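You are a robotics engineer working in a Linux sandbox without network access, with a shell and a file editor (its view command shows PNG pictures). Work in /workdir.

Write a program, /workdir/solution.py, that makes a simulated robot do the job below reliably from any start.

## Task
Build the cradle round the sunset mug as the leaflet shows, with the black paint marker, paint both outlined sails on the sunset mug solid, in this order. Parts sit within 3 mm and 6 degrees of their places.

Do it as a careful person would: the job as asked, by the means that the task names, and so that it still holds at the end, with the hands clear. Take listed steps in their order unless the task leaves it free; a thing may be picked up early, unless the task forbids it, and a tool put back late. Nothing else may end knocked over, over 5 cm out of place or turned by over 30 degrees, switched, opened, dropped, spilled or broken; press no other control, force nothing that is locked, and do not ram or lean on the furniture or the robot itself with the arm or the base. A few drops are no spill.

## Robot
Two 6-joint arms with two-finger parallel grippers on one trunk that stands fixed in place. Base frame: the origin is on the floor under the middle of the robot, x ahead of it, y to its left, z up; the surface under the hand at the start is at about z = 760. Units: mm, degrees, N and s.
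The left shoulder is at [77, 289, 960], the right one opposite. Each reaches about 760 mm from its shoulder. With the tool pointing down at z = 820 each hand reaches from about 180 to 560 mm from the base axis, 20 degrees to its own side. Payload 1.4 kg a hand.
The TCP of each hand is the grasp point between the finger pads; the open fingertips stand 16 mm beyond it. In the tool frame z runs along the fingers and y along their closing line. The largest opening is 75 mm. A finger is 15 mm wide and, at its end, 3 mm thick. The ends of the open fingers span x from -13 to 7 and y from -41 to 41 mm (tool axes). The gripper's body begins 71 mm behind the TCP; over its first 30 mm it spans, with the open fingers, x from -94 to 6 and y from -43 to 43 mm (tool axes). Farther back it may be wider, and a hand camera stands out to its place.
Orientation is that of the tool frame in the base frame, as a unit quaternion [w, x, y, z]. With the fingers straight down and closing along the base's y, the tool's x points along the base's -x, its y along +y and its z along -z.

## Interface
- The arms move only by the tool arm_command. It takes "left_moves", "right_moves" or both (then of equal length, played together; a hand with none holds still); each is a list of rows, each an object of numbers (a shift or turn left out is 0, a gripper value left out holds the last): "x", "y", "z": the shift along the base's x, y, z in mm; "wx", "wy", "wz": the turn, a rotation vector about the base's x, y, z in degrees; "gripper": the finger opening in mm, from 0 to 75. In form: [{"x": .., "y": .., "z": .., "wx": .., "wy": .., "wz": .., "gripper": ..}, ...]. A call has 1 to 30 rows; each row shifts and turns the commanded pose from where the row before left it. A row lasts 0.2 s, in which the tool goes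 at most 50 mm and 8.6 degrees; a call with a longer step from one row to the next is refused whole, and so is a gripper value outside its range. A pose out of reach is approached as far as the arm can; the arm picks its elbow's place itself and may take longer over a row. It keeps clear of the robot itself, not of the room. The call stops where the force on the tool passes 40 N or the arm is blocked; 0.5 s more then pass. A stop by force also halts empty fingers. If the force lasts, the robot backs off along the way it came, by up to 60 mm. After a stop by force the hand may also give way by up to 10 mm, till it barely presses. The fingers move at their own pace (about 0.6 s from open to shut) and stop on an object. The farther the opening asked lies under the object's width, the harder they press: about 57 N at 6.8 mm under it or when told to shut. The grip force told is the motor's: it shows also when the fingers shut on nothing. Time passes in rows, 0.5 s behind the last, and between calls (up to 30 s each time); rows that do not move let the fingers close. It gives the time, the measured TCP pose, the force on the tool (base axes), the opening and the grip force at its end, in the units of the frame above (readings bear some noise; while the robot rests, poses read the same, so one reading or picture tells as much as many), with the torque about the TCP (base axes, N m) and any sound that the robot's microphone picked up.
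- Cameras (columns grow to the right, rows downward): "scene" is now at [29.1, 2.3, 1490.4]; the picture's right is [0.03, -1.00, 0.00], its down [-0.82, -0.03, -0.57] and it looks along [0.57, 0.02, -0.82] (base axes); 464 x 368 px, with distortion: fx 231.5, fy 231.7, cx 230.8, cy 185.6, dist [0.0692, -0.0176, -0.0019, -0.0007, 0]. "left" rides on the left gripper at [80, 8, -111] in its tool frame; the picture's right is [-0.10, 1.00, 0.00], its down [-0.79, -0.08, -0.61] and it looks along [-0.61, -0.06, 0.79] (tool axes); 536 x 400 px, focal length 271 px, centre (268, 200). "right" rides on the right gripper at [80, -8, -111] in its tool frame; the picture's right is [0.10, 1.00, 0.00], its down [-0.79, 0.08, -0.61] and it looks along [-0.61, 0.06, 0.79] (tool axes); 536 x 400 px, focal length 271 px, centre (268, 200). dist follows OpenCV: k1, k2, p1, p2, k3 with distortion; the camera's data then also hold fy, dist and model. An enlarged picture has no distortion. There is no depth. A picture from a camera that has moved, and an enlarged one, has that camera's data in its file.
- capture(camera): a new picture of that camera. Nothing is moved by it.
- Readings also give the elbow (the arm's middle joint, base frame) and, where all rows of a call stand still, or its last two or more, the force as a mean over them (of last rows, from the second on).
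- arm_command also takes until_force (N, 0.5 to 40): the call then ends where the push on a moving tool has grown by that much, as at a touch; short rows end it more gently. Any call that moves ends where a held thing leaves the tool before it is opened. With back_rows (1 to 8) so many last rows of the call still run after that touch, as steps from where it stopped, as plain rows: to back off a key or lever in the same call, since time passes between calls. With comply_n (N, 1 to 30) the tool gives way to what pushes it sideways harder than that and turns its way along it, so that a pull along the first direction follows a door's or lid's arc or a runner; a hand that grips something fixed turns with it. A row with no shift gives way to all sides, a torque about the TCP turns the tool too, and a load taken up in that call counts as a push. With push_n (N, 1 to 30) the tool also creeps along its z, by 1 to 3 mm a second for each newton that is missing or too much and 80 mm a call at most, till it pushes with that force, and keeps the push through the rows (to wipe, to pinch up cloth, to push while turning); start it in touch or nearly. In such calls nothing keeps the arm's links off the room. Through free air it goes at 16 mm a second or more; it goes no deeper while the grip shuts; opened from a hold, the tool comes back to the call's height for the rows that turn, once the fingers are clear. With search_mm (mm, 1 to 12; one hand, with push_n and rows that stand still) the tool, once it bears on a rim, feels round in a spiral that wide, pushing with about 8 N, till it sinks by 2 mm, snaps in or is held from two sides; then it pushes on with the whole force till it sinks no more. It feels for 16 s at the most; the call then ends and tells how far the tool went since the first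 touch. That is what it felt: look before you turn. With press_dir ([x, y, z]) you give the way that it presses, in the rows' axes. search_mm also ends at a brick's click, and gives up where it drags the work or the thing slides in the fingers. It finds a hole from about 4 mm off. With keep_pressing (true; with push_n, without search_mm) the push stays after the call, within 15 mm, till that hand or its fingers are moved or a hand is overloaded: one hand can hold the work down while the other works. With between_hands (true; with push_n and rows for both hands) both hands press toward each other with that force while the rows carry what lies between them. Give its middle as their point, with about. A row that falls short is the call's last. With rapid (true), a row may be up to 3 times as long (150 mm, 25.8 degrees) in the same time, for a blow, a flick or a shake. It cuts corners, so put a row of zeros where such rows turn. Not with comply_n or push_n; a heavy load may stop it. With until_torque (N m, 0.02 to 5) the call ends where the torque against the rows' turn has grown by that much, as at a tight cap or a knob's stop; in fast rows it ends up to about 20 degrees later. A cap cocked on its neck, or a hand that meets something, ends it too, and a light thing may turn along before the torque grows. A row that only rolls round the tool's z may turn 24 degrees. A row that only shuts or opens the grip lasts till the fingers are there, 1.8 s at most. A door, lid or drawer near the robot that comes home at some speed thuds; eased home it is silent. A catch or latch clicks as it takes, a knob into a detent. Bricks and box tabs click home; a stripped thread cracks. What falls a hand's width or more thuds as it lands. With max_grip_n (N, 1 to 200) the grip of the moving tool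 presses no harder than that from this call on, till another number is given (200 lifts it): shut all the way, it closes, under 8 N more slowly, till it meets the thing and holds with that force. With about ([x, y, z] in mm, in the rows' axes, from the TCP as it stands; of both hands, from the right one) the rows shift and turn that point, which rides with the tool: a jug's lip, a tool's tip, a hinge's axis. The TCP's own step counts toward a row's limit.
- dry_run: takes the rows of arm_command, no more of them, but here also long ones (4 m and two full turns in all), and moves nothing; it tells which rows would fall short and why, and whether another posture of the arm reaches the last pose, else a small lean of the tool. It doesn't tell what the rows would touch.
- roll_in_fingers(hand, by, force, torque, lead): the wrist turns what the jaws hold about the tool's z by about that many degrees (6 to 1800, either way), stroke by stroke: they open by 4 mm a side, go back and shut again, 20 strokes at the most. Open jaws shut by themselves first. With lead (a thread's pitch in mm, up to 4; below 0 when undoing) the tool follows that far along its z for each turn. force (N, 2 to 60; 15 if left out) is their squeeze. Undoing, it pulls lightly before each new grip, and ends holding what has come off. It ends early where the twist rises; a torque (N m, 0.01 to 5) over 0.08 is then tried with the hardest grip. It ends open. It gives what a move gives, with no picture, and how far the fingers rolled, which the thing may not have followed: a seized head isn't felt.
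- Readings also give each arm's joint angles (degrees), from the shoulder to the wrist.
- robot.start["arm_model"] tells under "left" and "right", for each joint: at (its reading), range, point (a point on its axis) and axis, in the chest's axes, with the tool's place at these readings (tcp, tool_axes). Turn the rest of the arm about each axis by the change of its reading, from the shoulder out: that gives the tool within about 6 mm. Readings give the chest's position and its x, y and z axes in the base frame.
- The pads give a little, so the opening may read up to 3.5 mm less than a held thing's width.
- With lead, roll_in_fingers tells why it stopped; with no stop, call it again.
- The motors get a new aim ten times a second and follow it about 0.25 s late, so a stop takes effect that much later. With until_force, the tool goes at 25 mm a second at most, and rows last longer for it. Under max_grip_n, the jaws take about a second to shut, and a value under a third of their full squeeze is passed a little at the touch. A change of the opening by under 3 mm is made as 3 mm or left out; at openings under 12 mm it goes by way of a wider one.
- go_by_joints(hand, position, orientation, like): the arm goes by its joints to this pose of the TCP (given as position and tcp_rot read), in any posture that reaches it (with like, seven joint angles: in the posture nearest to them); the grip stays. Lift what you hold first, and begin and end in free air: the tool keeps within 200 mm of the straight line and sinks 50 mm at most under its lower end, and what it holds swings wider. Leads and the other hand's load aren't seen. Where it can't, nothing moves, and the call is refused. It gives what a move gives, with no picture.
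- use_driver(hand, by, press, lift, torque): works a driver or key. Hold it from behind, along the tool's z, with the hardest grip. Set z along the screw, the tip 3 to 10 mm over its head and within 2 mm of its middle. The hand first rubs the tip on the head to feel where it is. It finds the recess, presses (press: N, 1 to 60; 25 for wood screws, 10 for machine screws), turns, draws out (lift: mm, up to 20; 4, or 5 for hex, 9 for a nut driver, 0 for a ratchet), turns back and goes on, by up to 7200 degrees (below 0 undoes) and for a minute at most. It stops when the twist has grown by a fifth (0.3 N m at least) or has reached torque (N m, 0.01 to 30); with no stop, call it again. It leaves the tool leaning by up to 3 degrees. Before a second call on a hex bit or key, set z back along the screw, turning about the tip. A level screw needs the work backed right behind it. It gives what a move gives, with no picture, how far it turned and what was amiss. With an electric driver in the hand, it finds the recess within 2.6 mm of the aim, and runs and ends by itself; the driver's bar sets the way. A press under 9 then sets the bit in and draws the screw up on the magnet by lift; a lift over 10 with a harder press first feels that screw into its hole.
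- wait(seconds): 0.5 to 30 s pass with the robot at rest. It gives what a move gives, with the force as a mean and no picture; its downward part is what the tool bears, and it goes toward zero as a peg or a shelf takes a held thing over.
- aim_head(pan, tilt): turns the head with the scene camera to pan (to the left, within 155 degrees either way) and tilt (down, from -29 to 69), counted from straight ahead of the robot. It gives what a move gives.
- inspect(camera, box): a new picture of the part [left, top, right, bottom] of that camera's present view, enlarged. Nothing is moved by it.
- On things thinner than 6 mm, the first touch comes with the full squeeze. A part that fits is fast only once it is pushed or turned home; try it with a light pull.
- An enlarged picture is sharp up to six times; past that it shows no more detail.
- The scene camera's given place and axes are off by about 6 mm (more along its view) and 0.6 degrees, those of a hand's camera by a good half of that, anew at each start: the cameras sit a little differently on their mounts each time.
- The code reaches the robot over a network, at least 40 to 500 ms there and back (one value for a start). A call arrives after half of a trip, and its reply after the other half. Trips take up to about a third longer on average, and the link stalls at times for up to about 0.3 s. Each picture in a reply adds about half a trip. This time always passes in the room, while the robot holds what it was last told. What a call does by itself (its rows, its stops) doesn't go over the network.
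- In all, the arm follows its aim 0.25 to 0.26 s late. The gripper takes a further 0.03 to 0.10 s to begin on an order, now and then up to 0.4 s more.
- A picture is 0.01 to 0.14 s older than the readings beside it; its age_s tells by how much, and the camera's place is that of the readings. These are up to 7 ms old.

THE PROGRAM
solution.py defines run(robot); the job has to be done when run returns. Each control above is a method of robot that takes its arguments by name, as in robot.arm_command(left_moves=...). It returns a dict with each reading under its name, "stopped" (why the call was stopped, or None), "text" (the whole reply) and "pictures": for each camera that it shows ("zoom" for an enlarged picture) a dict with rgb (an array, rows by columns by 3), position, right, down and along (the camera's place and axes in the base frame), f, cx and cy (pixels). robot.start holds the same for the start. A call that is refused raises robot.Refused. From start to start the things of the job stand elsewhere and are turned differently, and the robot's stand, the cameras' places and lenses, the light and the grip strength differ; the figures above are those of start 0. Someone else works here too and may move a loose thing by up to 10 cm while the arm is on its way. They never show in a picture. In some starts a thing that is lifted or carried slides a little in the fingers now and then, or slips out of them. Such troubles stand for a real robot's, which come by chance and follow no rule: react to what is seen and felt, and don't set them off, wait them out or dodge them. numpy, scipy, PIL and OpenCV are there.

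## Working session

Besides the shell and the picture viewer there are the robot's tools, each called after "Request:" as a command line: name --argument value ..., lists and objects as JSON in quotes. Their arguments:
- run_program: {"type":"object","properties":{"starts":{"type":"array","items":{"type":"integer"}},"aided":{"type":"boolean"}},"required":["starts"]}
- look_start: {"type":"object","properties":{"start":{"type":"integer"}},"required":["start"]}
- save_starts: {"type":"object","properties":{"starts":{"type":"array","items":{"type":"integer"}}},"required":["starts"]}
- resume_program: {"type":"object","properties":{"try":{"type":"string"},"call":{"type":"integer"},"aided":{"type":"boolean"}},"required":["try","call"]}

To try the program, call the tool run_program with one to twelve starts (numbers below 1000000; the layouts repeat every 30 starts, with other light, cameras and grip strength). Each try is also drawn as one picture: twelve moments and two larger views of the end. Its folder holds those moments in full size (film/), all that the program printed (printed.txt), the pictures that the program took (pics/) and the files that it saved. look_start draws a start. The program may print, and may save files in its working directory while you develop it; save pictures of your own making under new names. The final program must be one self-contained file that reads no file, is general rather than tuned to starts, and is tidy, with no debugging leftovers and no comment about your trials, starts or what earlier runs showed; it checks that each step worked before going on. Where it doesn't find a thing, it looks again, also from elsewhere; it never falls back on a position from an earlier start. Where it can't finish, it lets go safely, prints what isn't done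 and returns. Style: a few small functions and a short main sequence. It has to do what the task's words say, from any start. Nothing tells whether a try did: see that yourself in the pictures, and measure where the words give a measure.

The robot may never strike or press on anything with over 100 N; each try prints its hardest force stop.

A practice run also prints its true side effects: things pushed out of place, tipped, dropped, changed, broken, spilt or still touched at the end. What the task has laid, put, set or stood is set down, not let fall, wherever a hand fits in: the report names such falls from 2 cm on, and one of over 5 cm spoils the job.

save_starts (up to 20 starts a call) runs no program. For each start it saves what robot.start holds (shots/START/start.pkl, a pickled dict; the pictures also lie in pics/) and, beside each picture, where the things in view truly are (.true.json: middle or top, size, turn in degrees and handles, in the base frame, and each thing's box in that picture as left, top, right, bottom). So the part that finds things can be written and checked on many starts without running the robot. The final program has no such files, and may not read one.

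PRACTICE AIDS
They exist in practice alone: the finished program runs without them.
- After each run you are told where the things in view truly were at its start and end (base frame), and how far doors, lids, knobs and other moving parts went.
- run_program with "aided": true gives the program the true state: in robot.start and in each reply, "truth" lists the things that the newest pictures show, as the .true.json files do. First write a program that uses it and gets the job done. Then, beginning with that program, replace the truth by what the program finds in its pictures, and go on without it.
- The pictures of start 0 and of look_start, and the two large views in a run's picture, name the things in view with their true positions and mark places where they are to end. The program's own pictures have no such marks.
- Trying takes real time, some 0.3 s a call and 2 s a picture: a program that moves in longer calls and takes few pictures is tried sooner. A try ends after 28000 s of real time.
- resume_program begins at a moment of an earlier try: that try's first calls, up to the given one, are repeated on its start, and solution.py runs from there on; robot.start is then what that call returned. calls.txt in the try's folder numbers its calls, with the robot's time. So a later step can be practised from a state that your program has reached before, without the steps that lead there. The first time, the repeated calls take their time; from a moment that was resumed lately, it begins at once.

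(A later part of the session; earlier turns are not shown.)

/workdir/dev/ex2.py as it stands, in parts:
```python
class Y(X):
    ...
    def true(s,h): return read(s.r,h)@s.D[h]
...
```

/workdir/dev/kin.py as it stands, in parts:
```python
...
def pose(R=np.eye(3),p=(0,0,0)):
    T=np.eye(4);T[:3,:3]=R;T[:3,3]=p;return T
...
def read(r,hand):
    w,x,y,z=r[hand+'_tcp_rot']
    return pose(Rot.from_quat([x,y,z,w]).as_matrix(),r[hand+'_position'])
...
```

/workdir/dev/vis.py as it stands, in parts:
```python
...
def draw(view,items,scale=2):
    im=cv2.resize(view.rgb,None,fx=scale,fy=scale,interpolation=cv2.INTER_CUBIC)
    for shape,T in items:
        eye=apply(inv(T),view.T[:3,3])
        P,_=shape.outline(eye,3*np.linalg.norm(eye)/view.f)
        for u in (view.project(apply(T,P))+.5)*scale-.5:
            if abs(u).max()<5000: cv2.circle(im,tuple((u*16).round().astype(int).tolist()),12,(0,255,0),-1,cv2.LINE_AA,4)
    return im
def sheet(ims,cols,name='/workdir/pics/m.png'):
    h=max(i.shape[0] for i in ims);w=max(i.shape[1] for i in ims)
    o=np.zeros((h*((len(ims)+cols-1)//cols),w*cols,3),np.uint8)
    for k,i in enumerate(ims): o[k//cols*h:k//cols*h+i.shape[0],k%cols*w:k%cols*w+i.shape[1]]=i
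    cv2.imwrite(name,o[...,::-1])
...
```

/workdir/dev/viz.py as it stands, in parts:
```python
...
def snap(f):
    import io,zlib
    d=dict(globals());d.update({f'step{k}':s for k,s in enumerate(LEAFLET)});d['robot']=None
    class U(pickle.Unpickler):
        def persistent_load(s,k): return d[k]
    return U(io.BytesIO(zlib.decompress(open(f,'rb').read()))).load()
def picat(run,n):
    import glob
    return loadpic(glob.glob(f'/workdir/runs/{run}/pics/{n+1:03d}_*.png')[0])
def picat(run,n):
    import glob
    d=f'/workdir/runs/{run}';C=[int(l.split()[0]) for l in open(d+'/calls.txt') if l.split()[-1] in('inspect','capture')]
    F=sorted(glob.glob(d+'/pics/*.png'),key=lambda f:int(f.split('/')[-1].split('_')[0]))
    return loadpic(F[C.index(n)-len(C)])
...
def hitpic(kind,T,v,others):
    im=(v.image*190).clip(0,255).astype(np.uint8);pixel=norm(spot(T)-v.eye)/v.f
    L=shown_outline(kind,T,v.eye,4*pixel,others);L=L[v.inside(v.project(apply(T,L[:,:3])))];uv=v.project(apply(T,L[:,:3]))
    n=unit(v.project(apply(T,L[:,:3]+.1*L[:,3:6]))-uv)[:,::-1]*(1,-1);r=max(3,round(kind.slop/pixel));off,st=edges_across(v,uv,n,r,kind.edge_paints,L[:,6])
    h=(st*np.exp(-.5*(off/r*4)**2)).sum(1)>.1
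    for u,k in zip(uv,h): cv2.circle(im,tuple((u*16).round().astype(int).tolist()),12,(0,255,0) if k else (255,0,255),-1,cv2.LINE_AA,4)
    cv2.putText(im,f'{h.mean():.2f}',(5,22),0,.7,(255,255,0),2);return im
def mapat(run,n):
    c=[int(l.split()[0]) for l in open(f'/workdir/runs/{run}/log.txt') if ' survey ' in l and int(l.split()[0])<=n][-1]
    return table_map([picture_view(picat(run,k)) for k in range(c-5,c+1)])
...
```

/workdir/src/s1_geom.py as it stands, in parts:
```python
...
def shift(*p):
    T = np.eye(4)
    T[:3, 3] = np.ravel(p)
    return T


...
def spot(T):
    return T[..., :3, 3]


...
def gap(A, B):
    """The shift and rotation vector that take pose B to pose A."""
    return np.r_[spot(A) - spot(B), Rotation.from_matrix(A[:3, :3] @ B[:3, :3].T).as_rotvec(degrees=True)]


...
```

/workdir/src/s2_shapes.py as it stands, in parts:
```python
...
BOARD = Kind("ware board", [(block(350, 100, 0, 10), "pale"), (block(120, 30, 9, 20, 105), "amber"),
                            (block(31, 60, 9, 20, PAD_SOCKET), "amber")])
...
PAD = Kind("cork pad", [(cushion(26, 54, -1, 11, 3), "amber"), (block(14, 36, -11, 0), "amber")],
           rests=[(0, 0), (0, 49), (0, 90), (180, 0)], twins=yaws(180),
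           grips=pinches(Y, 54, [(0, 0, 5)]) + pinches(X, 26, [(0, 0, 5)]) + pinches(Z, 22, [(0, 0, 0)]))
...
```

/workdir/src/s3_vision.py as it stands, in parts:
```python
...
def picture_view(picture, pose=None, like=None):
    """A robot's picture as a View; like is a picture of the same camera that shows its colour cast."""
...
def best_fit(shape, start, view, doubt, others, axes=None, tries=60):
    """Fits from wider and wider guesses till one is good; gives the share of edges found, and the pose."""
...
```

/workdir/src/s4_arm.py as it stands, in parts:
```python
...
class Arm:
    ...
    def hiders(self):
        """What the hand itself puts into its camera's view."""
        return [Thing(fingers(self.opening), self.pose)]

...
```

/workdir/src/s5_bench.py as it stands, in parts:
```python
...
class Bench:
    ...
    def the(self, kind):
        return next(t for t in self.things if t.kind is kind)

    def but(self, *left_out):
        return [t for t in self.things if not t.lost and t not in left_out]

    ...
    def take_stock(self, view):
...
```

```bash
cd /workdir; cat src/s9_main.py; cat dev/hook.py; cat dev/mk.py
```

```text
# ---------------------------------------------------------------- the job

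def clear_hands(arms, bench):
    for arm in arms:
        if arm.held and arm.opening > 3:
            put_aside(arm, bench)
        elif arm.held or arm.squeeze > 5:
            let_go(arm)
        park(arm, bench)


def persist(arms, bench, stages, moves):
    """Looks at the table and makes a move in the first stage that is not done, till all are."""
    trouble = "it took too many moves"
    for _ in range(moves):
        try:
            clear_hands(arms, bench)
            bench.survey()
            if all(stage(arms, bench) for stage in stages):
                return
        except Setback as setback:
            trouble = setback
            print("Trying again:", setback)
    raise Setback(trouble)


def calibrate(arms, bench):
    for arm in arms:
        if not arm.zero.any():
            examine(arm, bench, in_sight(bench, BASE)[0])
            park(arm, bench)
    return True


def ready_marker(arms, bench):
    """Lays the marker out of the base's way, turned so that it can be taken nib first later."""
    if norm(spot(in_sight(bench, MARKER)[0].pose)[:2] - MARKER_PLACE) < 80:
        return True
    take_marker(arms, bench, False)


def run(robot):
    arms, bench = [Arm(robot, side) for side in SIDE], Bench(robot)
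    robot.aim_head(pan=0, tilt=60)
    undone = "the cradle is not complete and the sails are not painted"
    try:
        persist(arms, bench, (calibrate, ready_marker, fetch_base, add_part), 45)
        undone = "the sails are not painted solid"
        persist(arms, bench, (add_part, Sails().paint), 15)
        print("The cradle is built and both sails are painted solid.")
    except (Setback, robot.Refused) as trouble:
        with suppress(Setback, robot.Refused):
            clear_hands(arms, bench)
        print(f"Not done: {undone} ({trouble}).")


# ================================================================ DEV HOOKS
import pickle, io, base64, zlib, traceback, time as _time
np.set_printoptions(precision=1, suppress=True, linewidth=200)
_G = globals()
class _Abort(BaseException): pass
class _Dev: calls = 0; clock = 0; n = 0; setbacks = 0; arms = []; bench = None; truth = None; pic = None; depth = 0
def LOG(*a):
    with open('log.txt', 'a') as f:
        f.write(f"{_Dev.calls} {_Dev.clock:.0f}s " + ' '.join(' '.join((f'{x:.2f}' if isinstance(x, (float, np.floating)) else str(x)).split()).replace('[ ', '[') for x in a) + '\n')
class _Proxy:
    def __init__(s, r): s._r = r; s.start = r.start; s.Refused = r.Refused
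    def __getattr__(s, name):
        def call(**k):
            _Dev.calls += 1
            r = getattr(s._r, name)(**k)
            _Dev.clock = r.get('clock', _Dev.clock); _Dev.truth = r.get('truth') or _Dev.truth; _Dev.last = r
            if r.get('stopped'): LOG('STOPPED', r['stopped'])
            if name == 'arm_command':
                extra = [l for l in r['text'].split('\n') if not l.startswith(('left_', 'right_', 'clock', 'chest', 'head')) and l.strip()]
                if extra and not r.get('stopped') and any(w in str(extra) for w in ('short', 'reach', 'clear')): LOG('TEXT', extra)
            if 'sound' in r.get('text', '').lower() or r.get('sound'): LOG('SOUND', [l for l in r['text'].split('\n') if 'sound' in l.lower()])
            if _Dev.clock > DEV.get('until', 1e9): raise _Abort('time')
            return r
        return call
def _draw(view, things, others=(), cols=((0, 255, 0), (255, 0, 255), (0, 255, 255))):
    im = (view.image * 190).clip(0, 255).astype(np.uint8).copy()
    for k, t in enumerate(things):
        P = shown_outline(t.kind, t.pose, view.eye, 6 * norm(apply(t.pose, t.kind.corners.mean(0)) - view.eye) / view.f, others)[:, :3]
        for u in view.project(apply(t.pose, P)):
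            if abs(u).max() < 5000: cv2.circle(im, tuple((u * 16).round().astype(int).tolist()), 14, cols[min(k, len(cols) - 1)], -1, cv2.LINE_AA, 4)
    return im
def SAVE(im, tag):
    im = np.ascontiguousarray(im[..., ::-1]); cv2.putText(im, f'{_Dev.calls} {tag}', (5, 22), 0, .7, (0, 255, 255), 2)
    cv2.imwrite(f'v{_Dev.calls:04d}_{tag}.jpg', im, [1, 85])
def _named():
    d = {k: v for k, v in _G.items() if isinstance(v, (Shape, type)) and not k.startswith('_') and (isinstance(v, Shape) or v.__module__ == Shape.__module__)}
    d.update({f'step{k}': s for k, s in enumerate(LEAFLET)}); d['robot'] = _Dev.robot
    return d
def _dumps(x):
    ids = {id(v): k for k, v in _named().items()}
    class P(pickle.Pickler):
        def persistent_id(s, o): return ids.get(id(o))
    f = io.BytesIO(); P(f).dump(x); return f.getvalue()
def _loads(b):
    class U(pickle.Unpickler):
        def persistent_load(s, k): return _named()[k]
    return U(io.BytesIO(b)).load()
def SNAP(tag='', extra=None):
    b = _Dev.bench; v, b.view = b.view, None
    lens = [a.lens for a in _Dev.arms]
    for a in _Dev.arms:
        a.lens = dict(a.lens); a.lens['rgb'] = (np.zeros_like(a.lens['rgb']) + table_colour(a.lens['rgb'], 240) - 1).astype(np.uint8)
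    open(f'snap{_Dev.calls:04d}{tag}.pkl', 'wb').write(zlib.compress(_dumps((_Dev.arms, b, _Dev.calls, extra))))
    b.view = v
    for a, l in zip(_Dev.arms, lens): a.lens = l
def _wrap(owner, name, before=None, after=None):
    f = _G[name] if owner is None else getattr(owner, name)
    def g(*a, **k):
        c = before(*a, **k) if before else None
        r = f(*a, **k)
        if after: after(r, c, *a, **k)
        return r
    _G.__setitem__(name, g) if owner is None else setattr(owner, name, g)
def _nm(t): return t.kind.name.split()[-1]
def _p(T): return gap(T, np.eye(4))
_fit0 = fit
def _fit(shape, T, view, slack, doubt, others=(), *a):
    r = _fit0(shape, T, view, slack, doubt, others, *a); _Dev.fits.append((r[1].mean(), r[0], T, view, others, len(r[1]))); del _Dev.fits[:-70]; return r
_Dev.fits = []; fit = _fit
_refit0 = refit
def refit(arm, bench, thing, *a, **k):
    _Dev.fits = []; T = None
    if DEV.get('snaps'): SNAP('r', (arm, thing, a, k))
    try:
        T = _refit0(arm, bench, thing, *a, **k); return T
    finally:
        if _Dev.fits:
            h, T, T0, view, others, n = max(_Dev.fits, key=lambda f: (f[1] is T, f[0]))
            LOG('   refit', _nm(thing), h, n, gap(T, T0)); SAVE(_draw(view, [Thing(thing.kind, T)], others), _nm(thing))
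def _ex(r, c, arm, bench, thing):
    LOG('  examined', _nm(thing), gap(thing.pose, c), 'off', arm.offset, 'zero', arm.zero)
    v = _Dev.view; v.pose = arm.pose @ arm.camera; v.eye = spot(v.pose); SAVE(_draw(v, [thing]), 'ex' + _nm(thing))
_wrap(None, 'examine', lambda arm, bench, thing: thing.pose, _ex)
_wrap(None, 'grasp', None, lambda r, c, arm, bench, thing, tool, width: LOG('  grasped', arm.opening, gap(arm.pose, thing.pose @ tool)))
_wrap(None, 'seat', None, lambda r, c, arm, bench, thing, step, place: LOG('SEATED', _nm(thing)))
def _sv(r, c, bench):
    LOG('survey lost:', [_nm(t) for t in bench.things if t.lost], 'base', _p(bench.the(BASE).pose)[[0, 1, 5]]); SAVE(_draw(bench.view, bench.but() + bench.clutter, cols=[(0, 255, 0)] * len(bench.but()) + [(255, 0, 255)]), 'map')
_wrap(Bench, 'survey', lambda b: SNAP(), _sv)
def _sb(s, *a):
    LOG('SETBACK', *a); _Dev.setbacks += 1
    if _Dev.setbacks > DEV.get('setbacks', 99): raise _Abort('setbacks ' + str(a))
Setback.__init__ = _sb
_aim0 = aim_at_seat
def aim_at_seat(arm, bench, step):
    return _aim0(arm, bench, step) @ shift(0, 0, DEV.get('mugoff', 0) * (1 if int(arm.robot.start['left_position'][0]) % 2 else -1) * bool(arm.held and step.kind is MUG))
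_Dev.rec = []
def _chart(sails, pen, bare=None):
    v = _Dev.zoom; px = np.dstack(np.meshgrid(np.arange(0, 350, .5), np.arange(0, 260, .5)))
    U = (sample(v.image, v.project(apply(pen.mug.pose, on_mug(px)))) * 190).clip(0, 255).astype(np.uint8)
    if bare is None:
        cv2.imwrite('chart0.png', U[..., ::-1]); SAVE(_draw(_Dev.view, [Thing(MUG, _Dev.rec[-1]['seen']), Thing(MARKER, _Dev.rec[-1]['marker'])]), 'pen')
    big = lambda m: cv2.findContours(cv2.resize(np.uint8(m), None, fx=2, fy=2), cv2.RETR_LIST, 1)[0]
    for m in sails.masks: cv2.drawContours(U, big(cv2.dilate(m, disc(3))), -1, (255, 0, 255), 1)
    if bare is not None: cv2.drawContours(U, big(bare), -1, (0, 255, 0), 1)
    SAVE(U, 'chart'); pickle.dump(_Dev.rec, open('rec.pkl', 'wb'))
_run0 = run
def run(robot):
    robot = _Dev.robot = _Proxy(robot)
    if DEV.get('state'):
        arms, bench, _Dev.calls, _ = _loads(zlib.decompress(base64.b64decode(DEV['state'])))
        Arm.__init__ = lambda s, r, side: s.__dict__.update(arms[side == 'right'].__dict__)
        b0 = Bench.__init__
        Bench.__init__ = lambda s, r: (b0(s, r), s.__dict__.update(bench.__dict__))[0]
    _wrap(Arm, '__init__', None, lambda r, c, s, *a: _Dev.arms.append(s)); _wrap(Bench, '__init__', None, lambda r, c, s, *a: setattr(_Dev, 'bench', s))
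    try: _G.get('experiment', _run0)(robot)
    except _Abort as e: print('ABORT', e)
    except Exception: LOG(traceback.format_exc()[-900:]); print(traceback.format_exc()[-700:])
    print('clock', _Dev.clock, 'calls', _Dev.calls)
#!/usr/bin/env python3
# mk.py [key=value ...] [snap=path] [exp=file] | final
import sys,glob,base64
s=''.join(open(f).read() for f in sorted(glob.glob('/workdir/src/s*.py')))
if 'final' not in sys.argv:
    o=dict(a.split('=') for a in sys.argv[1:]);d={k:eval(v) for k,v in o.items() if k not in('snap','exp')}
    if 'snap' in o: d['state']=base64.b64encode(open(o['snap'],'rb').read()).decode()
    s=s.replace('#D ','')+open('/workdir/dev/hook.py').read()+(open(o['exp']).read() if 'exp' in o else '')+f'\nDEV = {d!r}\n'
else: s=''.join(l for l in s.splitlines(True) if '#D ' not in l)
open('/workdir/solution.py','w').write(s);compile(s,'s','exec')
```

```bash
cd /workdir/dev; cat l c v; ./c 035_start1 485 720 'PICK|SETBACK|miss|examined|grasped|SEATED' 170 | head -60; ls ../runs/035_start1 | grep -E 'v04[89]|v05[0-3]' | tr '\n' ' '
```

```text
#!/bin/bash
# compact log: l run [pattern]
grep -E "${2:-PICK|SETBACK|SEATED|sits|STOPPED|SOUND|Error|File}" /workdir/runs/$1*/log.txt | sed 's/\.\([] ]\)/\1/g' | cut -c1-${3:-150}
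#!/bin/bash
# c run from to [pattern]
awk -v a=$2 -v b=$3 '$1>=a && $1<=b' /workdir/runs/$1*/log.txt | grep -E "${4:-.}" | sed -E 's/ [0-9]+s +/ /; s/\.([] ])/\1/g; s/ +/ /g; s/ q \[.*//; s/ cost / /; s/final //; s/SETBACK the/!!/; s/stopped in row//; s/\.([0-9])[0-9] /.\1 /2' | cut -c1-${5:-105}
#!/usr/bin/env python3
# v cols scale run:n,n,n run:n ...   (nearest picture at or before n)
import sys,glob,subprocess
fs=[]
for a in sys.argv[3:]:
    r,ns=a.split(':');r=r.split('/');L=sorted(glob.glob(f'/workdir/runs/{int(r[0]):03d}_*'+(f'start{r[1]}' if r[1:] else '')+'/v*.jpg'))
    for n in ns.split(','):
        k=int(''.join(c for c in n if c.isdigit()));tag=''.join(c for c in n if not c.isdigit())
        fs.append([f for f in L if int(f.split('/')[-1][1:5])<=k and tag in f.split('/')[-1]][-1])
subprocess.run(['python3','/workdir/dev/mont.py',*sys.argv[1:3],*fs])
488 SEATED rest
501 examined pad [1.2 -0 -0 -4.6 -10.9 -0.3] off [2.7 -4.8 7.3] zero [0.1 -0.3 -0.3 -1.3 -2.3 0.5]
501 PICK pad left 10.70 w 22 gc 0.3 False [584.7 204.7 773 ] tilt 11.86 at [-9 -0 0]
506 miss [-2.5 2.4 7 ] over 0.00 F [-4.5, 1.4, 4.6]
507 miss [-1.9 3.6 6.2] over 0.00 F [-5.6, 2.6, 5.3]
508 miss [0.4 4.2 11.5] over 0.00 F [-2.3, 2.1, 6.8]
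509 miss [-2.2 2 9.8] over 0.00 F [-13.3, 2.9, 6.4]
512 !! fingers missed the cork pad
523 examined pad [0.1 -0.1 -0.1 -1.2 -1.1 -0.4] off [3.1 -4.8 6.9] zero [0.1 -0.3 -0.3 -1.3 -2.3 0.5]
523 PICK pad left 10.13 w 22 gc 0.3 False [584.7 204.9 773 ] tilt 11.11 at [-9 -0 0]
528 miss [-2.4 1.6 8 ] over 0.00 F [-1.4, 1.5, 2.9]
529 miss [-0.9 2.4 8.2] over 0.00 F [-5.8, 2.0, 4.7]
530 miss [-2 1.5 10 ] over 0.00 F [-4.7, 2.8, 6.3]
531 miss [-0.1 4.2 7.9] over 0.00 F [3.7, 3.6, 4.3]
534 !! fingers missed the cork pad
544 examined pad [-1.4 -0.4 0.8 -0.5 7.4 -2.2] off [1.3 -5.6 7.4] zero [0.1 -0.3 -0.3 -1.3 -2.3 0.5]
544 PICK pad left 11.56 w 22 gc 0.3 False [583.3 204.7 773.7] tilt 18.26 at [-8 -3 0]
548 miss [-7.8 1.4 25.8] over 0.00 F [-3.8, 0.3, 11.9]
549 miss [-8.8 1.5 27.4] over 0.00 F [3.6, -2.1, 9.3]
551 miss [-8.7 1.8 27.7] over 0.00 F [3.5, -1.6, 9.5]
552 miss [-12.3 2.6 26.2] over 0.00 F [-4.1, -0.9, 19.9]
555 !! fingers missed the cork pad
565 examined pad [1.8 0 -0.7 -5 -11.4 -0.3] off [2.2 -7.3 3.7] zero [0.1 -0.3 -0.3 -1.3 -2.3 0.5]
565 PICK pad left 10.21 w 22 gc 0.3 False [583.8 206.3 773 ] tilt 11.31 at [-9 -0 0]
569 miss [-2.2 0.7 4.9] over 0.00 F [-10.4, 1.1, 4.2]
570 miss [-0.5 1.7 5.1] over 0.00 F [-2.5, 0.6, 4.7]
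571 miss [-2.8 -0.3 5 ] over 0.00 F [-12.7, 1.4, 7.0]
572 miss [-1.4 0.4 5.5] over 0.00 F [-5.6, 1.1, 6.2]
575 !! fingers missed the cork pad
586 examined pad [0.4 0.2 -0.2 0.4 -3.1 0.7] off [3.1 -5 6.4] zero [0.1 -0.3 -0.3 -1.3 -2.3 0.5]
586 PICK pad left 10.17 w 22 gc 0.3 False [584.2 206.4 772.8] tilt 11.27 at [-9 -0 0]
591 miss [-0.3 0.7 5.4] over 0.00 F [1.4, 1.1, 3.8]
592 miss [-0.7 0.9 5.4] over 0.00 F [-7.5, 0.5, 4.0]
593 miss [0.5 -0 5.6] over 0.00 F [-3.7, 1.3, 4.5]
594 miss [-1.1 0.2 5.2] over 0.00 F [-3.9, 0.7, 4.6]
597 !! fingers missed the cork pad
607 examined pad [-1.9 -0.4 1.5 1.7 7.2 -1.9] off [1.4 -6.4 7.7] zero [0.1 -0.3 -0.3 -1.3 -2.3 0.5]
607 PICK pad left 11.49 w 22 gc 0.3 False [583.5 205.2 774.3] tilt 16.65 at [-8 -3 0]
611 miss [-9.1 3.8 6.7] over 0.00 F [6.2, -1.2, 7.7]
612 miss [-5.2 3.8 12.4] over 0.00 F [8.9, -1.5, 4.5]
614 miss [-16.6 -0 7.8] over 0.00 F [5.4, -2.7, 5.1]
616 miss [-19.4 -1.7 7.3] over 0.00 F [8.3, -4.3, 6.8]
619 !! fingers missed the cork pad
630 examined pad [1.8 0.3 -0.3 -5.1 -11.7 0.5] off [4.2 -4.9 6.1] zero [0.1 -0.3 -0.3 -1.3 -2.3 0.5]
630 PICK pad left 9.96 w 54 gc 0.3 False [571.8 211.5 772.8] tilt 12.73 at [-9 0 5]
635 miss [-36.1 -0.1 8 ] over 0.00 F [-2.7, 1.3, 19.3]
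636 miss [-36.1 -0.1 7.6] over 0.00 F [4.5, -0.3, 19.0]
637 miss [-36.4 -0 7.6] over 0.00 F [1.7, -0.4, 20.3]
638 miss [-36.6 0.5 8 ] over 0.00 F [-1.6, 0.5, 19.9]
641 !! fingers missed the cork pad
652 examined pad [0.7 0.2 0.4 -3.6 -9 0.4] off [3.2 -5.1 6.6] zero [0.1 -0.3 -0.3 -1.3 -2.3 0.5]
652 PICK pad left 9.89 w 22 gc 0.3 False [570.7 210.2 773.1] tilt 11.94 at [-9 -0 0]
657 miss [-1 1.9 3.5] over 0.00 F [-2.7, 0.9, 3.6]
658 miss [0.1 0.5 3.6] over 0.00 F [-2.7, 2.0, 3.5]
659 miss [0.2 -0.8 3.5] over 0.00 F [-4.7, 1.7, 4.5]
660 miss [2.2 -0.7 3.6] over 0.00 F [-2.2, 1.4, 4.2]
661 grasped 21.20 [2.3 -0.9 1.9 0 -0.4 -0.1]
683 examined pad [-2.1 3.5 1.8 -2.5 -80.8 160.7] off [3.9 -22.4 -0.5] zero [-0.5 -0.1 -0.2 -1 0.6 5.7]
683 PICK pad right 6.90 w 26 gc 0.3 True [315.3 -18 772.8] tilt 53.40 at [0 0 14]
687 miss [-1.4 -1.9 1.2] over 6.62 F [-3.2, -4.9, 7.0]
v0480_base.jpg v0481_rest.jpg v0487_base.jpg v0488_rest.jpg v0498_map.jpg v0501_expad.jpg v0505_pad.jpg v0520_map.jpg v0523_expad.jpg v0527_pad.jpg 
```

```bash
cd /workdir/dev; ./v 1 1 35/1:498map; cat ../shots/1/pics/*scene.true.json | head -c 2500
```

```text
{"time_s": 0.0, "things": [{"name": "vee block", "centre": [471.0, 106.0, 792.0], "size": [66.0, 16.0, 44.0], "yaw": -91.0, "tilt": 0, "foot_top_z": [770.0, 814.0], "box": [189, 220, 205, 229]}, {"name": "vee block", "centre": [523.0, 106.0, 792.0], "size": [66.0, 16.0, 44.0], "yaw": -91.0, "tilt": 0, "foot_top_z": [770.0, 814.0], "box": [189, 210, 205, 219]}, {"name": "stop peg", "centre": [496.0, 28.0, 802.0], "size": [14.0, 14.0, 64.0], "yaw": -91.0, "tilt": 0, "foot_top_z": [770.0, 834.0], "box": [212, 212, 216, 220]}, {"name": "stop peg", "centre": [496.0, -16.0, 802.0], "size": [14.0, 14.0, 64.0], "yaw": -91.0, "tilt": 0, "foot_top_z": [770.0, 834.0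], "box": [222, 210, 225, 219]}, {"name": "stop peg", "centre": [496.0, -60.0, 802.0], "size": [14.0, 14.0, 64.0], "yaw": -91.0, "tilt": 0, "foot_top_z": [770.0, 834.0], "box": [232, 209, 235, 219]}, {"name": "hand rest", "centre": [429.0, 163.0, 793.0], "size": [24.0, 50.0, 66.0], "yaw": 14.0, "tilt": 0, "foot_top_z": [760.0, 826.0], "box": [176, 227, 191, 242]}, {"name": "cork pad", "centre": [574.0, 219.0, 773.0], "size": [26.0, 54.0, 22.0], "yaw": -15.0, "tilt": 90, "foot_top_z": [760.0, 786.0], "box": [169, 206, 181, 213]}, {"name": "sunset mug", "centre": [640.0, -165.0, 792.0], "size": [124.0, 82.0, 96.0], "yaw": -83.0, "tilt": 90, "foot_top_z": [728.0, 856.0], "box": [239, 177, 264, 201]}, {"name": "black paint marker", "centre": [527.0, -244.0, 766.0], "size": [13.0, 12.0, 124.0], "yaw": 139.0, "tilt": 90, "foot_top_z": [760.0, 772.0], "box": [258, 204, 282, 216]}, {"name": "hair dryer", "centre": [603.0, 405.0, 789.0], "size": [150.0, 181.0, 72.0], "yaw": -152.0, "tilt": 8, "foot_top_z": [740.0, 837.0], "box": [110, 193, 156, 228]}, {"name": "cradle base", "centre": [625.0, -355.0, 771.0], "size": [170.0, 146.0, 22.0], "yaw": -90.0, "tilt": 0, "foot_top_z": [760.0, 782.0], "box": [266, 181, 281, 206]}, {"name": "small ware board", "centre": [497.0, 88.0, 770.0], "size": [350.0, 100.0, 20.0], "yaw": -91.0, "tilt": 0, "foot_top_z": [760.0, 780.0], "box": [161, 209, 240, 236]}, {"name": "hair dryer switch", "centre": [648.0, 396.0, 805.0], "moves": "slides", "axis": [-0.46, 0.87, 0.14], "now": -0.0, "shut_open": [0.0, 16.0]}]}
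```

View /workdir/pics/m.png

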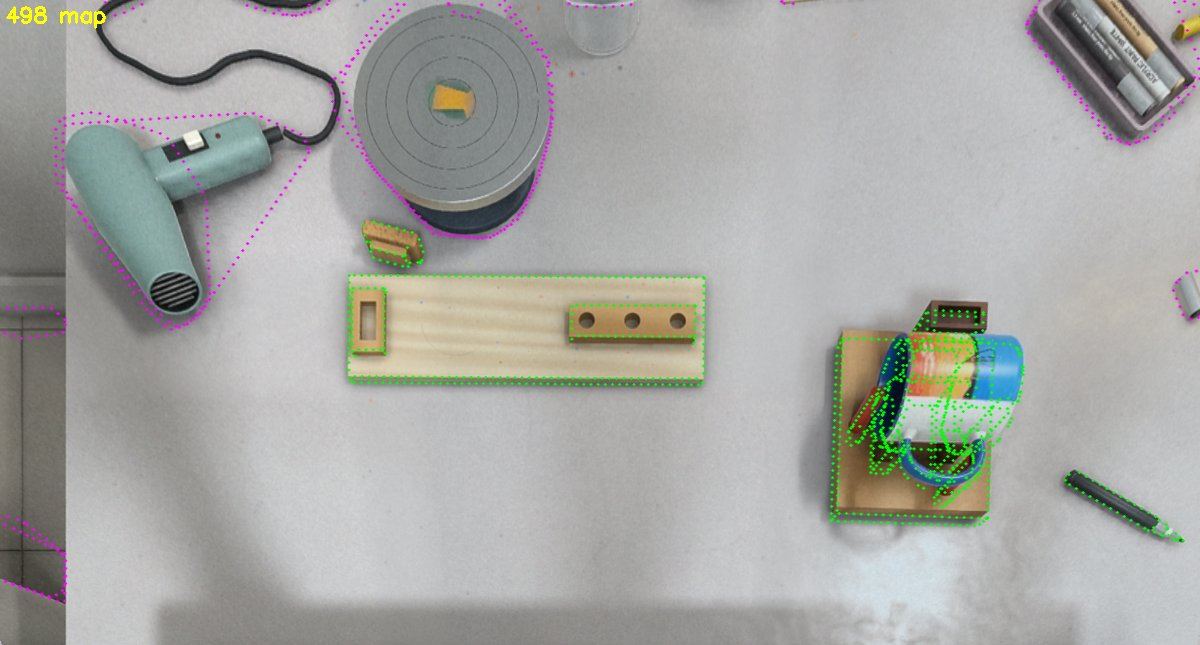

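```bash
cd /workdir/dev; ./c 035_start9 430 720 'PICK|SETBACK|miss|examined|grasped|SEATED' 150 | head -24; ls ../runs/035_start9 | grep -E 'pad|snap04[3-9]' | tr '\n' ' '; cat load.py; cat viz.py | head -70; cat t35.py; ls ../runs/035_start9/pics | head -3
```

```text
437 SEATED rest
449 examined pad [-7.3 -9.9 4.8 6.8 -163.5 1.8] off [-6.8 -4.6 -0.8] zero [0.1 0.1 0.4 -1.3 0.8 -0.3]
449 PICK pad left 8.23 w 26 gc 1.1 False [440.4 293.4 785.8] tilt 6.53 at [0 2 17]
453 miss [1.4 1.6 2.4] over 0.00 F [-0.7, -0.1, 2.1]
454 miss [0.5 1.3 0.2] over 0.00 F [0.6, -0.6, 0.4]
458 !! fingers missed the cork pad
468 examined pad [-11.7 -9.7 4.5 -138.3 -9.5 -12.4] off [-7.9 -8.3 -1.3] zero [0.1 0.1 0.4 -1.3 0.8 -0.3]
468 PICK pad left 7.86 w 54 gc 0.3 False [435.8 292 785.5] tilt 14.38 at [-5 0 13]
472 miss [0.6 1.1 0.9] over 0.00 F [-0.2, 0.1, 1.8]
476 !! fingers missed the cork pad
487 examined pad [-8.6 -1.9 15 -10.8 -9.1 -7.5] off [15 7.2 1.5] zero [0.7 0.1 0.4 2.4 -0.4 -1.1]
487 PICK pad right 5.05 w 54 gc 0.0 True [445.2 76.3 796 ] tilt 22.48 at [-1 0 10]
491 !! cork pad is not seen where it should be
503 examined pad [-2.1 0.2 3.5 -1.8 0.2 -3.5] off [15.4 8.1 1.5] zero [0.7 0.1 0.4 2.4 -0.4 -1.1]
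503 PICK pad right 5.54 w 54 gc 0.0 True [443.1 76 799.5] tilt 23.41 at [-1 0 10]
507 !! cork pad is not seen where it should be
519 examined pad [7.8 1.7 -7.5 74.4 -24.3 -161 ] off [15.9 14.2 1.5] zero [0.7 0.1 0.4 2.4 -0.4 -1.1]
519 PICK pad right 4.97 w 26 gc 0.3 True [450.9 77.3 791.9] tilt 40.56 at [0 0 14]
523 miss [-2.9 5 11 ] over 0.00 F [-5.5, -4.4, 3.7]
524 miss [0.3 2 10.6] over 0.00 F [-6.7, -5.1, 5.3]
525 miss [0.4 -1 10.3] over 0.00 F [-7.0, -7.5, 5.9]
526 miss [0.9 1.1 10.6] over 0.00 F [-5.8, -5.2, 5.4]
529 !! fingers missed the cork pad
542 examined pad [7.1 0.8 -9.9 72.4 -3.3 -164.1] off [0.7 3.1 0.1] zero [0.7 0.1 0.4 2.4 -0.4 -1.1]
snap0440.pkl snap0449e.pkl snap0459.pkl snap0468e.pkl snap0478.pkl snap0487e.pkl snap0494.pkl v0449_expad.jpg v0452_pad.jpg v0468_expad.jpg v0471_pad.jpg v0487_expad.jpg v0491_pad.jpg v0503_expad.jpg v0507_pad.jpg v0519_expad.jpg v0522_pad.jpg v0542_expad.jpg v0545_pad.jpg v0564_expad.jpg v0567_pad.jpg v0584_expad.jpg v0587_pad.jpg v0608_expad.jpg v0611_pad.jpg v0631_expad.jpg v0634_pad.jpg v0644_expad.jpg v0647_pad.jpg import glob as _g
for _f in sorted(_g.glob('/workdir/src/s*.py'))+['/workdir/dev/viz.py']: exec(compile(open(_f).read(),_f,'exec'))
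def loadpic(f):
    import json
    f=f.replace('.png','');p=json.load(open(f+'.json'));p['rgb']=cv2.imread(f+'.png')[...,::-1].copy();return p
import pickle,time
np.set_printoptions(precision=2,suppress=True,linewidth=200)
def draw(view,things,scale=1,others=(),col=(0,255,0)):
    im=cv2.resize((view.image*190).clip(0,255).astype(np.uint8),None,fx=scale,fy=scale,interpolation=cv2.INTER_CUBIC)
    for t in things:
        P=shown_outline(t.kind,t.pose,view.eye,4/scale*norm(apply(t.pose,t.kind.corners.mean(0))-view.eye)/view.f,[o for o in others if o is not t])[:,:3]
        for u in (view.project(apply(t.pose,P))+.5)*scale-.5:
            if abs(u).max()<5000: cv2.circle(im,tuple((u*16).round().astype(int).tolist()),10,col if hasattr(t.kind,'name') else (255,0,255),-1,cv2.LINE_AA,4)
    return im
def sheet(ims,cols,name='/workdir/pics/m.png',scale=1):
    h=max(i.shape[0] for i in ims);w=max(i.shape[1] for i in ims)
    o=np.zeros((h*((len(ims)+cols-1)//cols),w*cols,3),np.uint8)
    for k,i in enumerate(ims): o[k//cols*h:k//cols*h+i.shape[0],k%cols*w:k%cols*w+i.shape[1]]=i
    cv2.imwrite(name,cv2.resize(o[...,::-1],None,fx=scale,fy=scale,interpolation=cv2.INTER_AREA))
PC=dict(dusky=(90,60,90),pink=(255,170,170),pale=(255,255,170),amber=(230,160,40),brown=(120,60,20),red=(255,0,0),sunset=(255,0,200),blue=(0,80,255),black=(60,60,60),white=(255,255,255))
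def labels(v):
    L=np.dstack([v.paint(p) for p in PC]+[np.full(v.image.shape[:2],.4)]);return np.array(list(PC.values())+[(0,200,0)],np.uint8)[L.argmax(2)]
def snap(f):
    import io,zlib
    d=dict(globals());d.update({f'step{k}':s for k,s in enumerate(LEAFLET)});d['robot']=None
    class U(pickle.Unpickler):
        def persistent_load(s,k): return d[k]
    return U(io.BytesIO(zlib.decompress(open(f,'rb').read()))).load()
def picat(run,n):
    import glob
    return loadpic(glob.glob(f'/workdir/runs/{run}/pics/{n+1:03d}_*.png')[0])
def picat(run,n):
    import glob
    d=f'/workdir/runs/{run}';C=[int(l.split()[0]) for l in open(d+'/calls.txt') if l.split()[-1] in('inspect','capture')]
    F=sorted(glob.glob(d+'/pics/*.png'),key=lambda f:int(f.split('/')[-1].split('_')[0]))
    return loadpic(F[C.index(n)-len(C)])
def case(run,n):
    "the refit whose picture is call n"
    arms,b,c,(arm,thing,a,k)=snap(f'/workdir/runs/{run}/snap{n-1:04d}r.pkl');pic=picat(run,n)
    arm.look=lambda *a:picture_view(pic,arm.pose@arm.camera,arm.lens)
    others=b.but(thing)+arm.hiders()+([Thing(arm.held.kind,arm.pose@arm.held.pose)] if arm.held and arm.held.kind is not thing.kind else [])
    if len(a)==3: a=((4, 1.5, 3, 7, 7, 7) if thing.kind is MUG else a[0],a[2])
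    if len(a)==2 and np.ndim(a[1])==0: a=a[:1]
    return arm,b,thing,a,k,others
def hitpic(kind,T,v,others):
    im=(v.image*190).clip(0,255).astype(np.uint8);pixel=norm(spot(T)-v.eye)/v.f
    L=shown_outline(kind,T,v.eye,4*pixel,others);L=L[v.inside(v.project(apply(T,L[:,:3])))];uv=v.project(apply(T,L[:,:3]))
    n=unit(v.project(apply(T,L[:,:3]+.1*L[:,3:6]))-uv)[:,::-1]*(1,-1);r=max(3,round(kind.slop/pixel));off,st=edges_across(v,uv,n,r,kind.edge_paints,L[:,6])
    h=(st*np.exp(-.5*(off/r*4)**2)).sum(1)>.1
    for u,k in zip(uv,h): cv2.circle(im,tuple((u*16).round().astype(int).tolist()),12,(0,255,0) if k else (255,0,255),-1,cv2.LINE_AA,4)
    cv2.putText(im,f'{h.mean():.2f}',(5,22),0,.7,(255,255,0),2);return im
def mapat(run,n):
    c=[int(l.split()[0]) for l in open(f'/workdir/runs/{run}/log.txt') if ' survey ' in l and int(l.split()[0])<=n][-1]
    return table_map([picture_view(picat(run,k)) for k in range(c-5,c+1)])
def specs(args):
    for a in args:
        if ':' in a:
            r,ns=a.split(':');r=r.split('/')
            for n in ns.split(','): yield f'{int(r[0]):03d}_start{r[1]}',int(n)
exec(open('load.py').read())
import sys
ims=[];view_from_above=lambda *a:None;fit0=best_fit;F=[]
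def best_fit(kind,T,v,*a,**k):
    r=fit0(kind,T,v,*a,**k);F.append(r)
    return r
for run,n in specs(sys.argv):
    arms,b,c,(arm,t)=snap(f'/workdir/runs/{run}/snap{n:04d}e.pkl');b.view=mapat(run,n);near=picture_view(picat(run,n),arm.pose@arm.camera,arm.lens);arm.look=lambda *a:near;F.clear()
    o=b.but(t)+arm.hiders();off=arm.offset;T0=t.pose
    try: examine(arm,b,t);T=shift(off-arm.offset)@t.pose
    except Setback: print('FAIL');T=max(F,key=lambda f:f[0])[1] if F else T0
    print(run,n,np.array([f[0] for f in F]),gap(T,T0).round(0));ims+=[hitpic(t.kind,T,near,o)]+[labels(near)]*('L' in sys.argv)
sheet(ims,int(sys.argv[1]),scale=min(1,2.8/int(sys.argv[1])))
000_left.json
000_left.png
000_right.json
```

```bash
cd /workdir/dev; ls ../runs/035_start9/pics | wc -l; ls ../runs/035_start1/pics | wc -l; ./v 3 .8 35/9:449expad,452pad,468expad
```

```text
596
2350
```

View /workdir/pics/m.png

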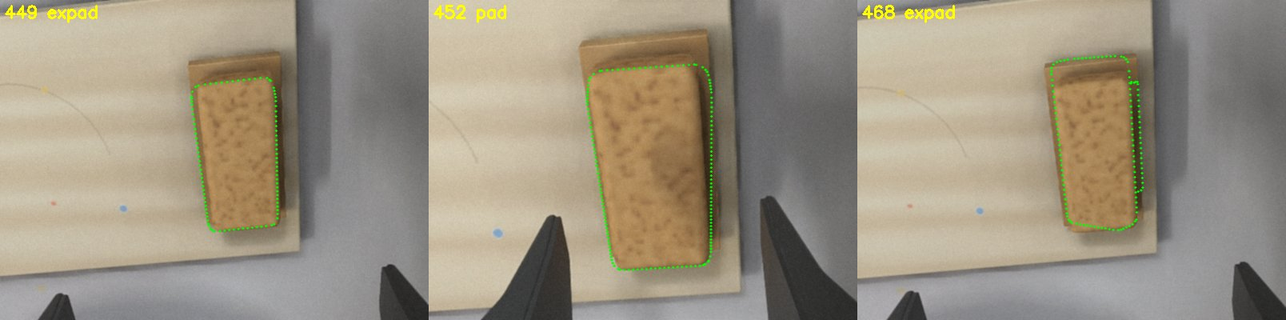

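```bash
cd /workdir/dev; cat > t48.py <<'E'
exec(open('load.py').read())
run='035_start9'
ims=[]
for s,n in ((440,447),(459,466),(478,485)):
    arms,b,c,_=snap(f'/workdir/runs/{run}/snap{s:04d}.pkl')
    print(gap(b.the(PAD).pose,np.eye(4)),gap(b.the(BOARD).pose,np.eye(4)))
    b.take_stock(mapat(run,n));print(' ->',gap(b.the(PAD).pose,np.eye(4)),gap(b.the(BOARD).pose,np.eye(4)),spot(inv(b.the(BOARD).pose)@b.the(PAD).pose))
    ims.append(draw(b.view,b.but(),2)[620:940,480:1320])
sheet(ims,1)
E
python3 t48.py; grep -i -A3 "cork\|board" ../runs/035_start9/*.txt | head -5; python3 - <<'E'
import json,glob
import numpy as np
for s in range(30):
    T={t['name']:t for t in json.load(open(glob.glob(f'/workdir/shots/{s}/pics/*scene.true.json')[0]))['things']}
    b,p=T['small ware board'],T['cork pad'];a=np.radians(b['yaw']);d=np.array(p['centre'])-b['centre']
    print(s,round(d[0]*np.cos(a)+d[1]*np.sin(a)),round(-d[0]*np.sin(a)+d[1]*np.cos(a)),p['centre'],p['tilt'],p['yaw']-b['yaw'],end=' | ')
E
```

```text
[ 447.95  303.46  781.   -122.42 -131.96    0.  ] [446.74 150.85 760.    -0.     0.   -88.57]
 -> [ 447.72  303.39  781.   -122.34 -132.03    0.  ] [446.69 150.78 760.    -0.     0.   -88.54] [-152.53    4.92   21.  ]
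[440.42 293.45 785.8   12.15  15.6   87.28] [446.69 150.78 760.    -0.     0.   -88.54]
 -> [ 447.48  301.75  781.   -122.95 -131.46    0.  ] [446.59 149.27 760.    -0.     0.   -88.49] [-152.4     4.91   21.  ]
[435.77 292.02 785.53  32.48  19.18 -79.54] [446.59 149.27 760.    -0.     0.   -88.49]
 -> [453.74  78.24 781.    -0.    -0.    -3.05] [460.97 151.73 760.     0.     0.    86.92] [-73.77   3.28  21.  ]
../runs/035_start9/log.txt:458 936s SETBACK the fingers missed the cork pad
../runs/035_start9/log.txt-466 939s survey lost: [] base [403.4 -300. 87. ]
../runs/035_start9/log.txt-468 949s examined pad [-11.7 -9.7 4.5 -138.3 -9.5 -12.4] off [-7.9 -8.3 -1.3] zero [0.1 0.1 0.4 -1.3 0.8 -0.3]
../runs/035_start9/log.txt-468 949s PICK pad left cost 7.86 w 54 gc 0.32 final False [435.8 292. 785.5] tilt 14.38 at [-5. 0. 13.] q [-13. 32. 109. 33. 12. 77.] put [290. 0. 771.]
--
0 -181 -62 [368.0, 264.0, 772.0] 49 70.0 | 1 -132 75 [574.0, 219.0, 773.0] 90 76.0 | 2 82 78 [568.0, 87.0, 773.0] 90 64.0 | 3 -206 -60 [385.0, 376.0, 771.0] 0 186.0 | 4 71 74 [569.0, 99.0, 773.0] 90 94.0 | 5 -188 -54 [493.0, 427.0, 772.0] 49 181.0 | 6 -204 -27 [389.0, 289.0, 773.0] 90 185.0 | 7 -204 17 [509.0, 418.0, 773.0] 90 -8.0 | 8 -171 -61 [384.0, 292.0, 772.0] 7 73.0 | 9 -153 0 [449.0, 295.0, 781.0] 0 0.0 | 10 -119 -40 [401.0, 332.0, 781.0] 0 253.0 | 11 -226 -29 [403.0, 340.0, 771.0] 0 249.0 | 12 -199 -69 [426.0, 369.0, 771.0] 0 -55.0 | 13 -169 -46 [391.0, 298.0, 781.0] 0 92.0 | 14 -197 -55 [378.0, 407.0, 771.0] 0 197.0 | 15 98 -49 [407.0, 78.0, 781.0] 0 -90.0 | 16 -187 64 [559.0, 307.0, 772.0] 49 138.0 | 17 -206 -74 [382.0, 325.0, 771.0] 0 19.0 | 18 -116 49 [544.0, 236.0, 781.0] 0 60.0 | 19 -164 -70 [381.0, 279.0, 776.0] 18 190.0 | 20 -153 1 [508.0, 169.0, 781.0] 0 0.0 | 21 -133 61 [504.0, 251.0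, 777.0] 25 8.0 | 22 -204 -38 [407.0, 322.0, 772.0] 8 75.0 | 23 -175 -64 [395.0, 305.0, 772.0] 7 50.0 | 24 -117 29 [460.0, 235.0, 781.0] 0 153.0 | 25 -233 -29 [396.0, 249.0, 771.0] 0 -79.0 | 26 -184 43 [487.0, 250.0, 778.0] 33 -60.0 | 27 -196 -53 [400.0, 327.0, 772.0] 3 117.0 | 28 -163 66 [500.0, 285.0, 772.0] 49 97.0 | 29 83 80 [514.0, 104.0, 773.0] 90 266.0 | 
```

```bash
cd /workdir/dev; cat ed.py; cat > t48.py <<'E'
exec(open('load.py').read())
run='035_start9'
ims=[]
for n in (449,468):
    arms,b,c,(arm,t)=snap(f'/workdir/runs/{run}/snap{n:04d}e.pkl');near=picture_view(picat(run,n),arm.pose@arm.camera,arm.lens)
    B=b.the(BOARD);t.pose=B.pose@shift(-153,0,21);o=b.but(B)+arm.hiders()
    sh,T=best_fit(BOARD,B.pose,near,(6,6,3,1,1,1),o,t.pose);print(sh,gap(T@shift(-153,0,21),t.pose))
    t.pose=T@shift(-153,0,21)
    ims+=[hitpic(BOARD,T,near,o),hitpic(PAD,t.pose,near,[])]
sheet(ims,2)
E
python3 t48.py
```

```text
import glob
def rep(old,new,n=1):
    fs=[f for f in glob.glob('/workdir/src/s*.py')+['/workdir/dev/hook.py'] if old in open(f).read()]
    c=sum(open(f).read().count(old) for f in fs)
    if c!=n: print('!!! count',c,repr(old[:70]));return
    for f in fs:
        s=open(f).read();open(f,'w').write(s.replace(old,new))
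def func(name,new):
    "replace a top-level def/class or a method (name 'Class.m') by new text"
    import ast
    for f in glob.glob('/workdir/src/s*.py'):
        s=open(f).read();body=ast.parse(s).body;n=None
        for part in name.split('.'):
            n=next((x for x in body if getattr(x,'name',0)==part),None)
            if not n: break
            body=n.body
        if n:
            L=s.split('\n');L[n.lineno-1:n.end_lineno+(0 if new else 2-name.count('.'))]=new.strip('\n').split('\n') if new else [];open(f,'w').write('\n'.join(L));return
    print('!!! no',name)
0.8402887965644761 [ -0.57   6.96 -10.46   0.53  -0.56  -0.93]
0.8713037107586685 [ 0.11  6.6  -9.85  0.19  0.15 -1.07]
```

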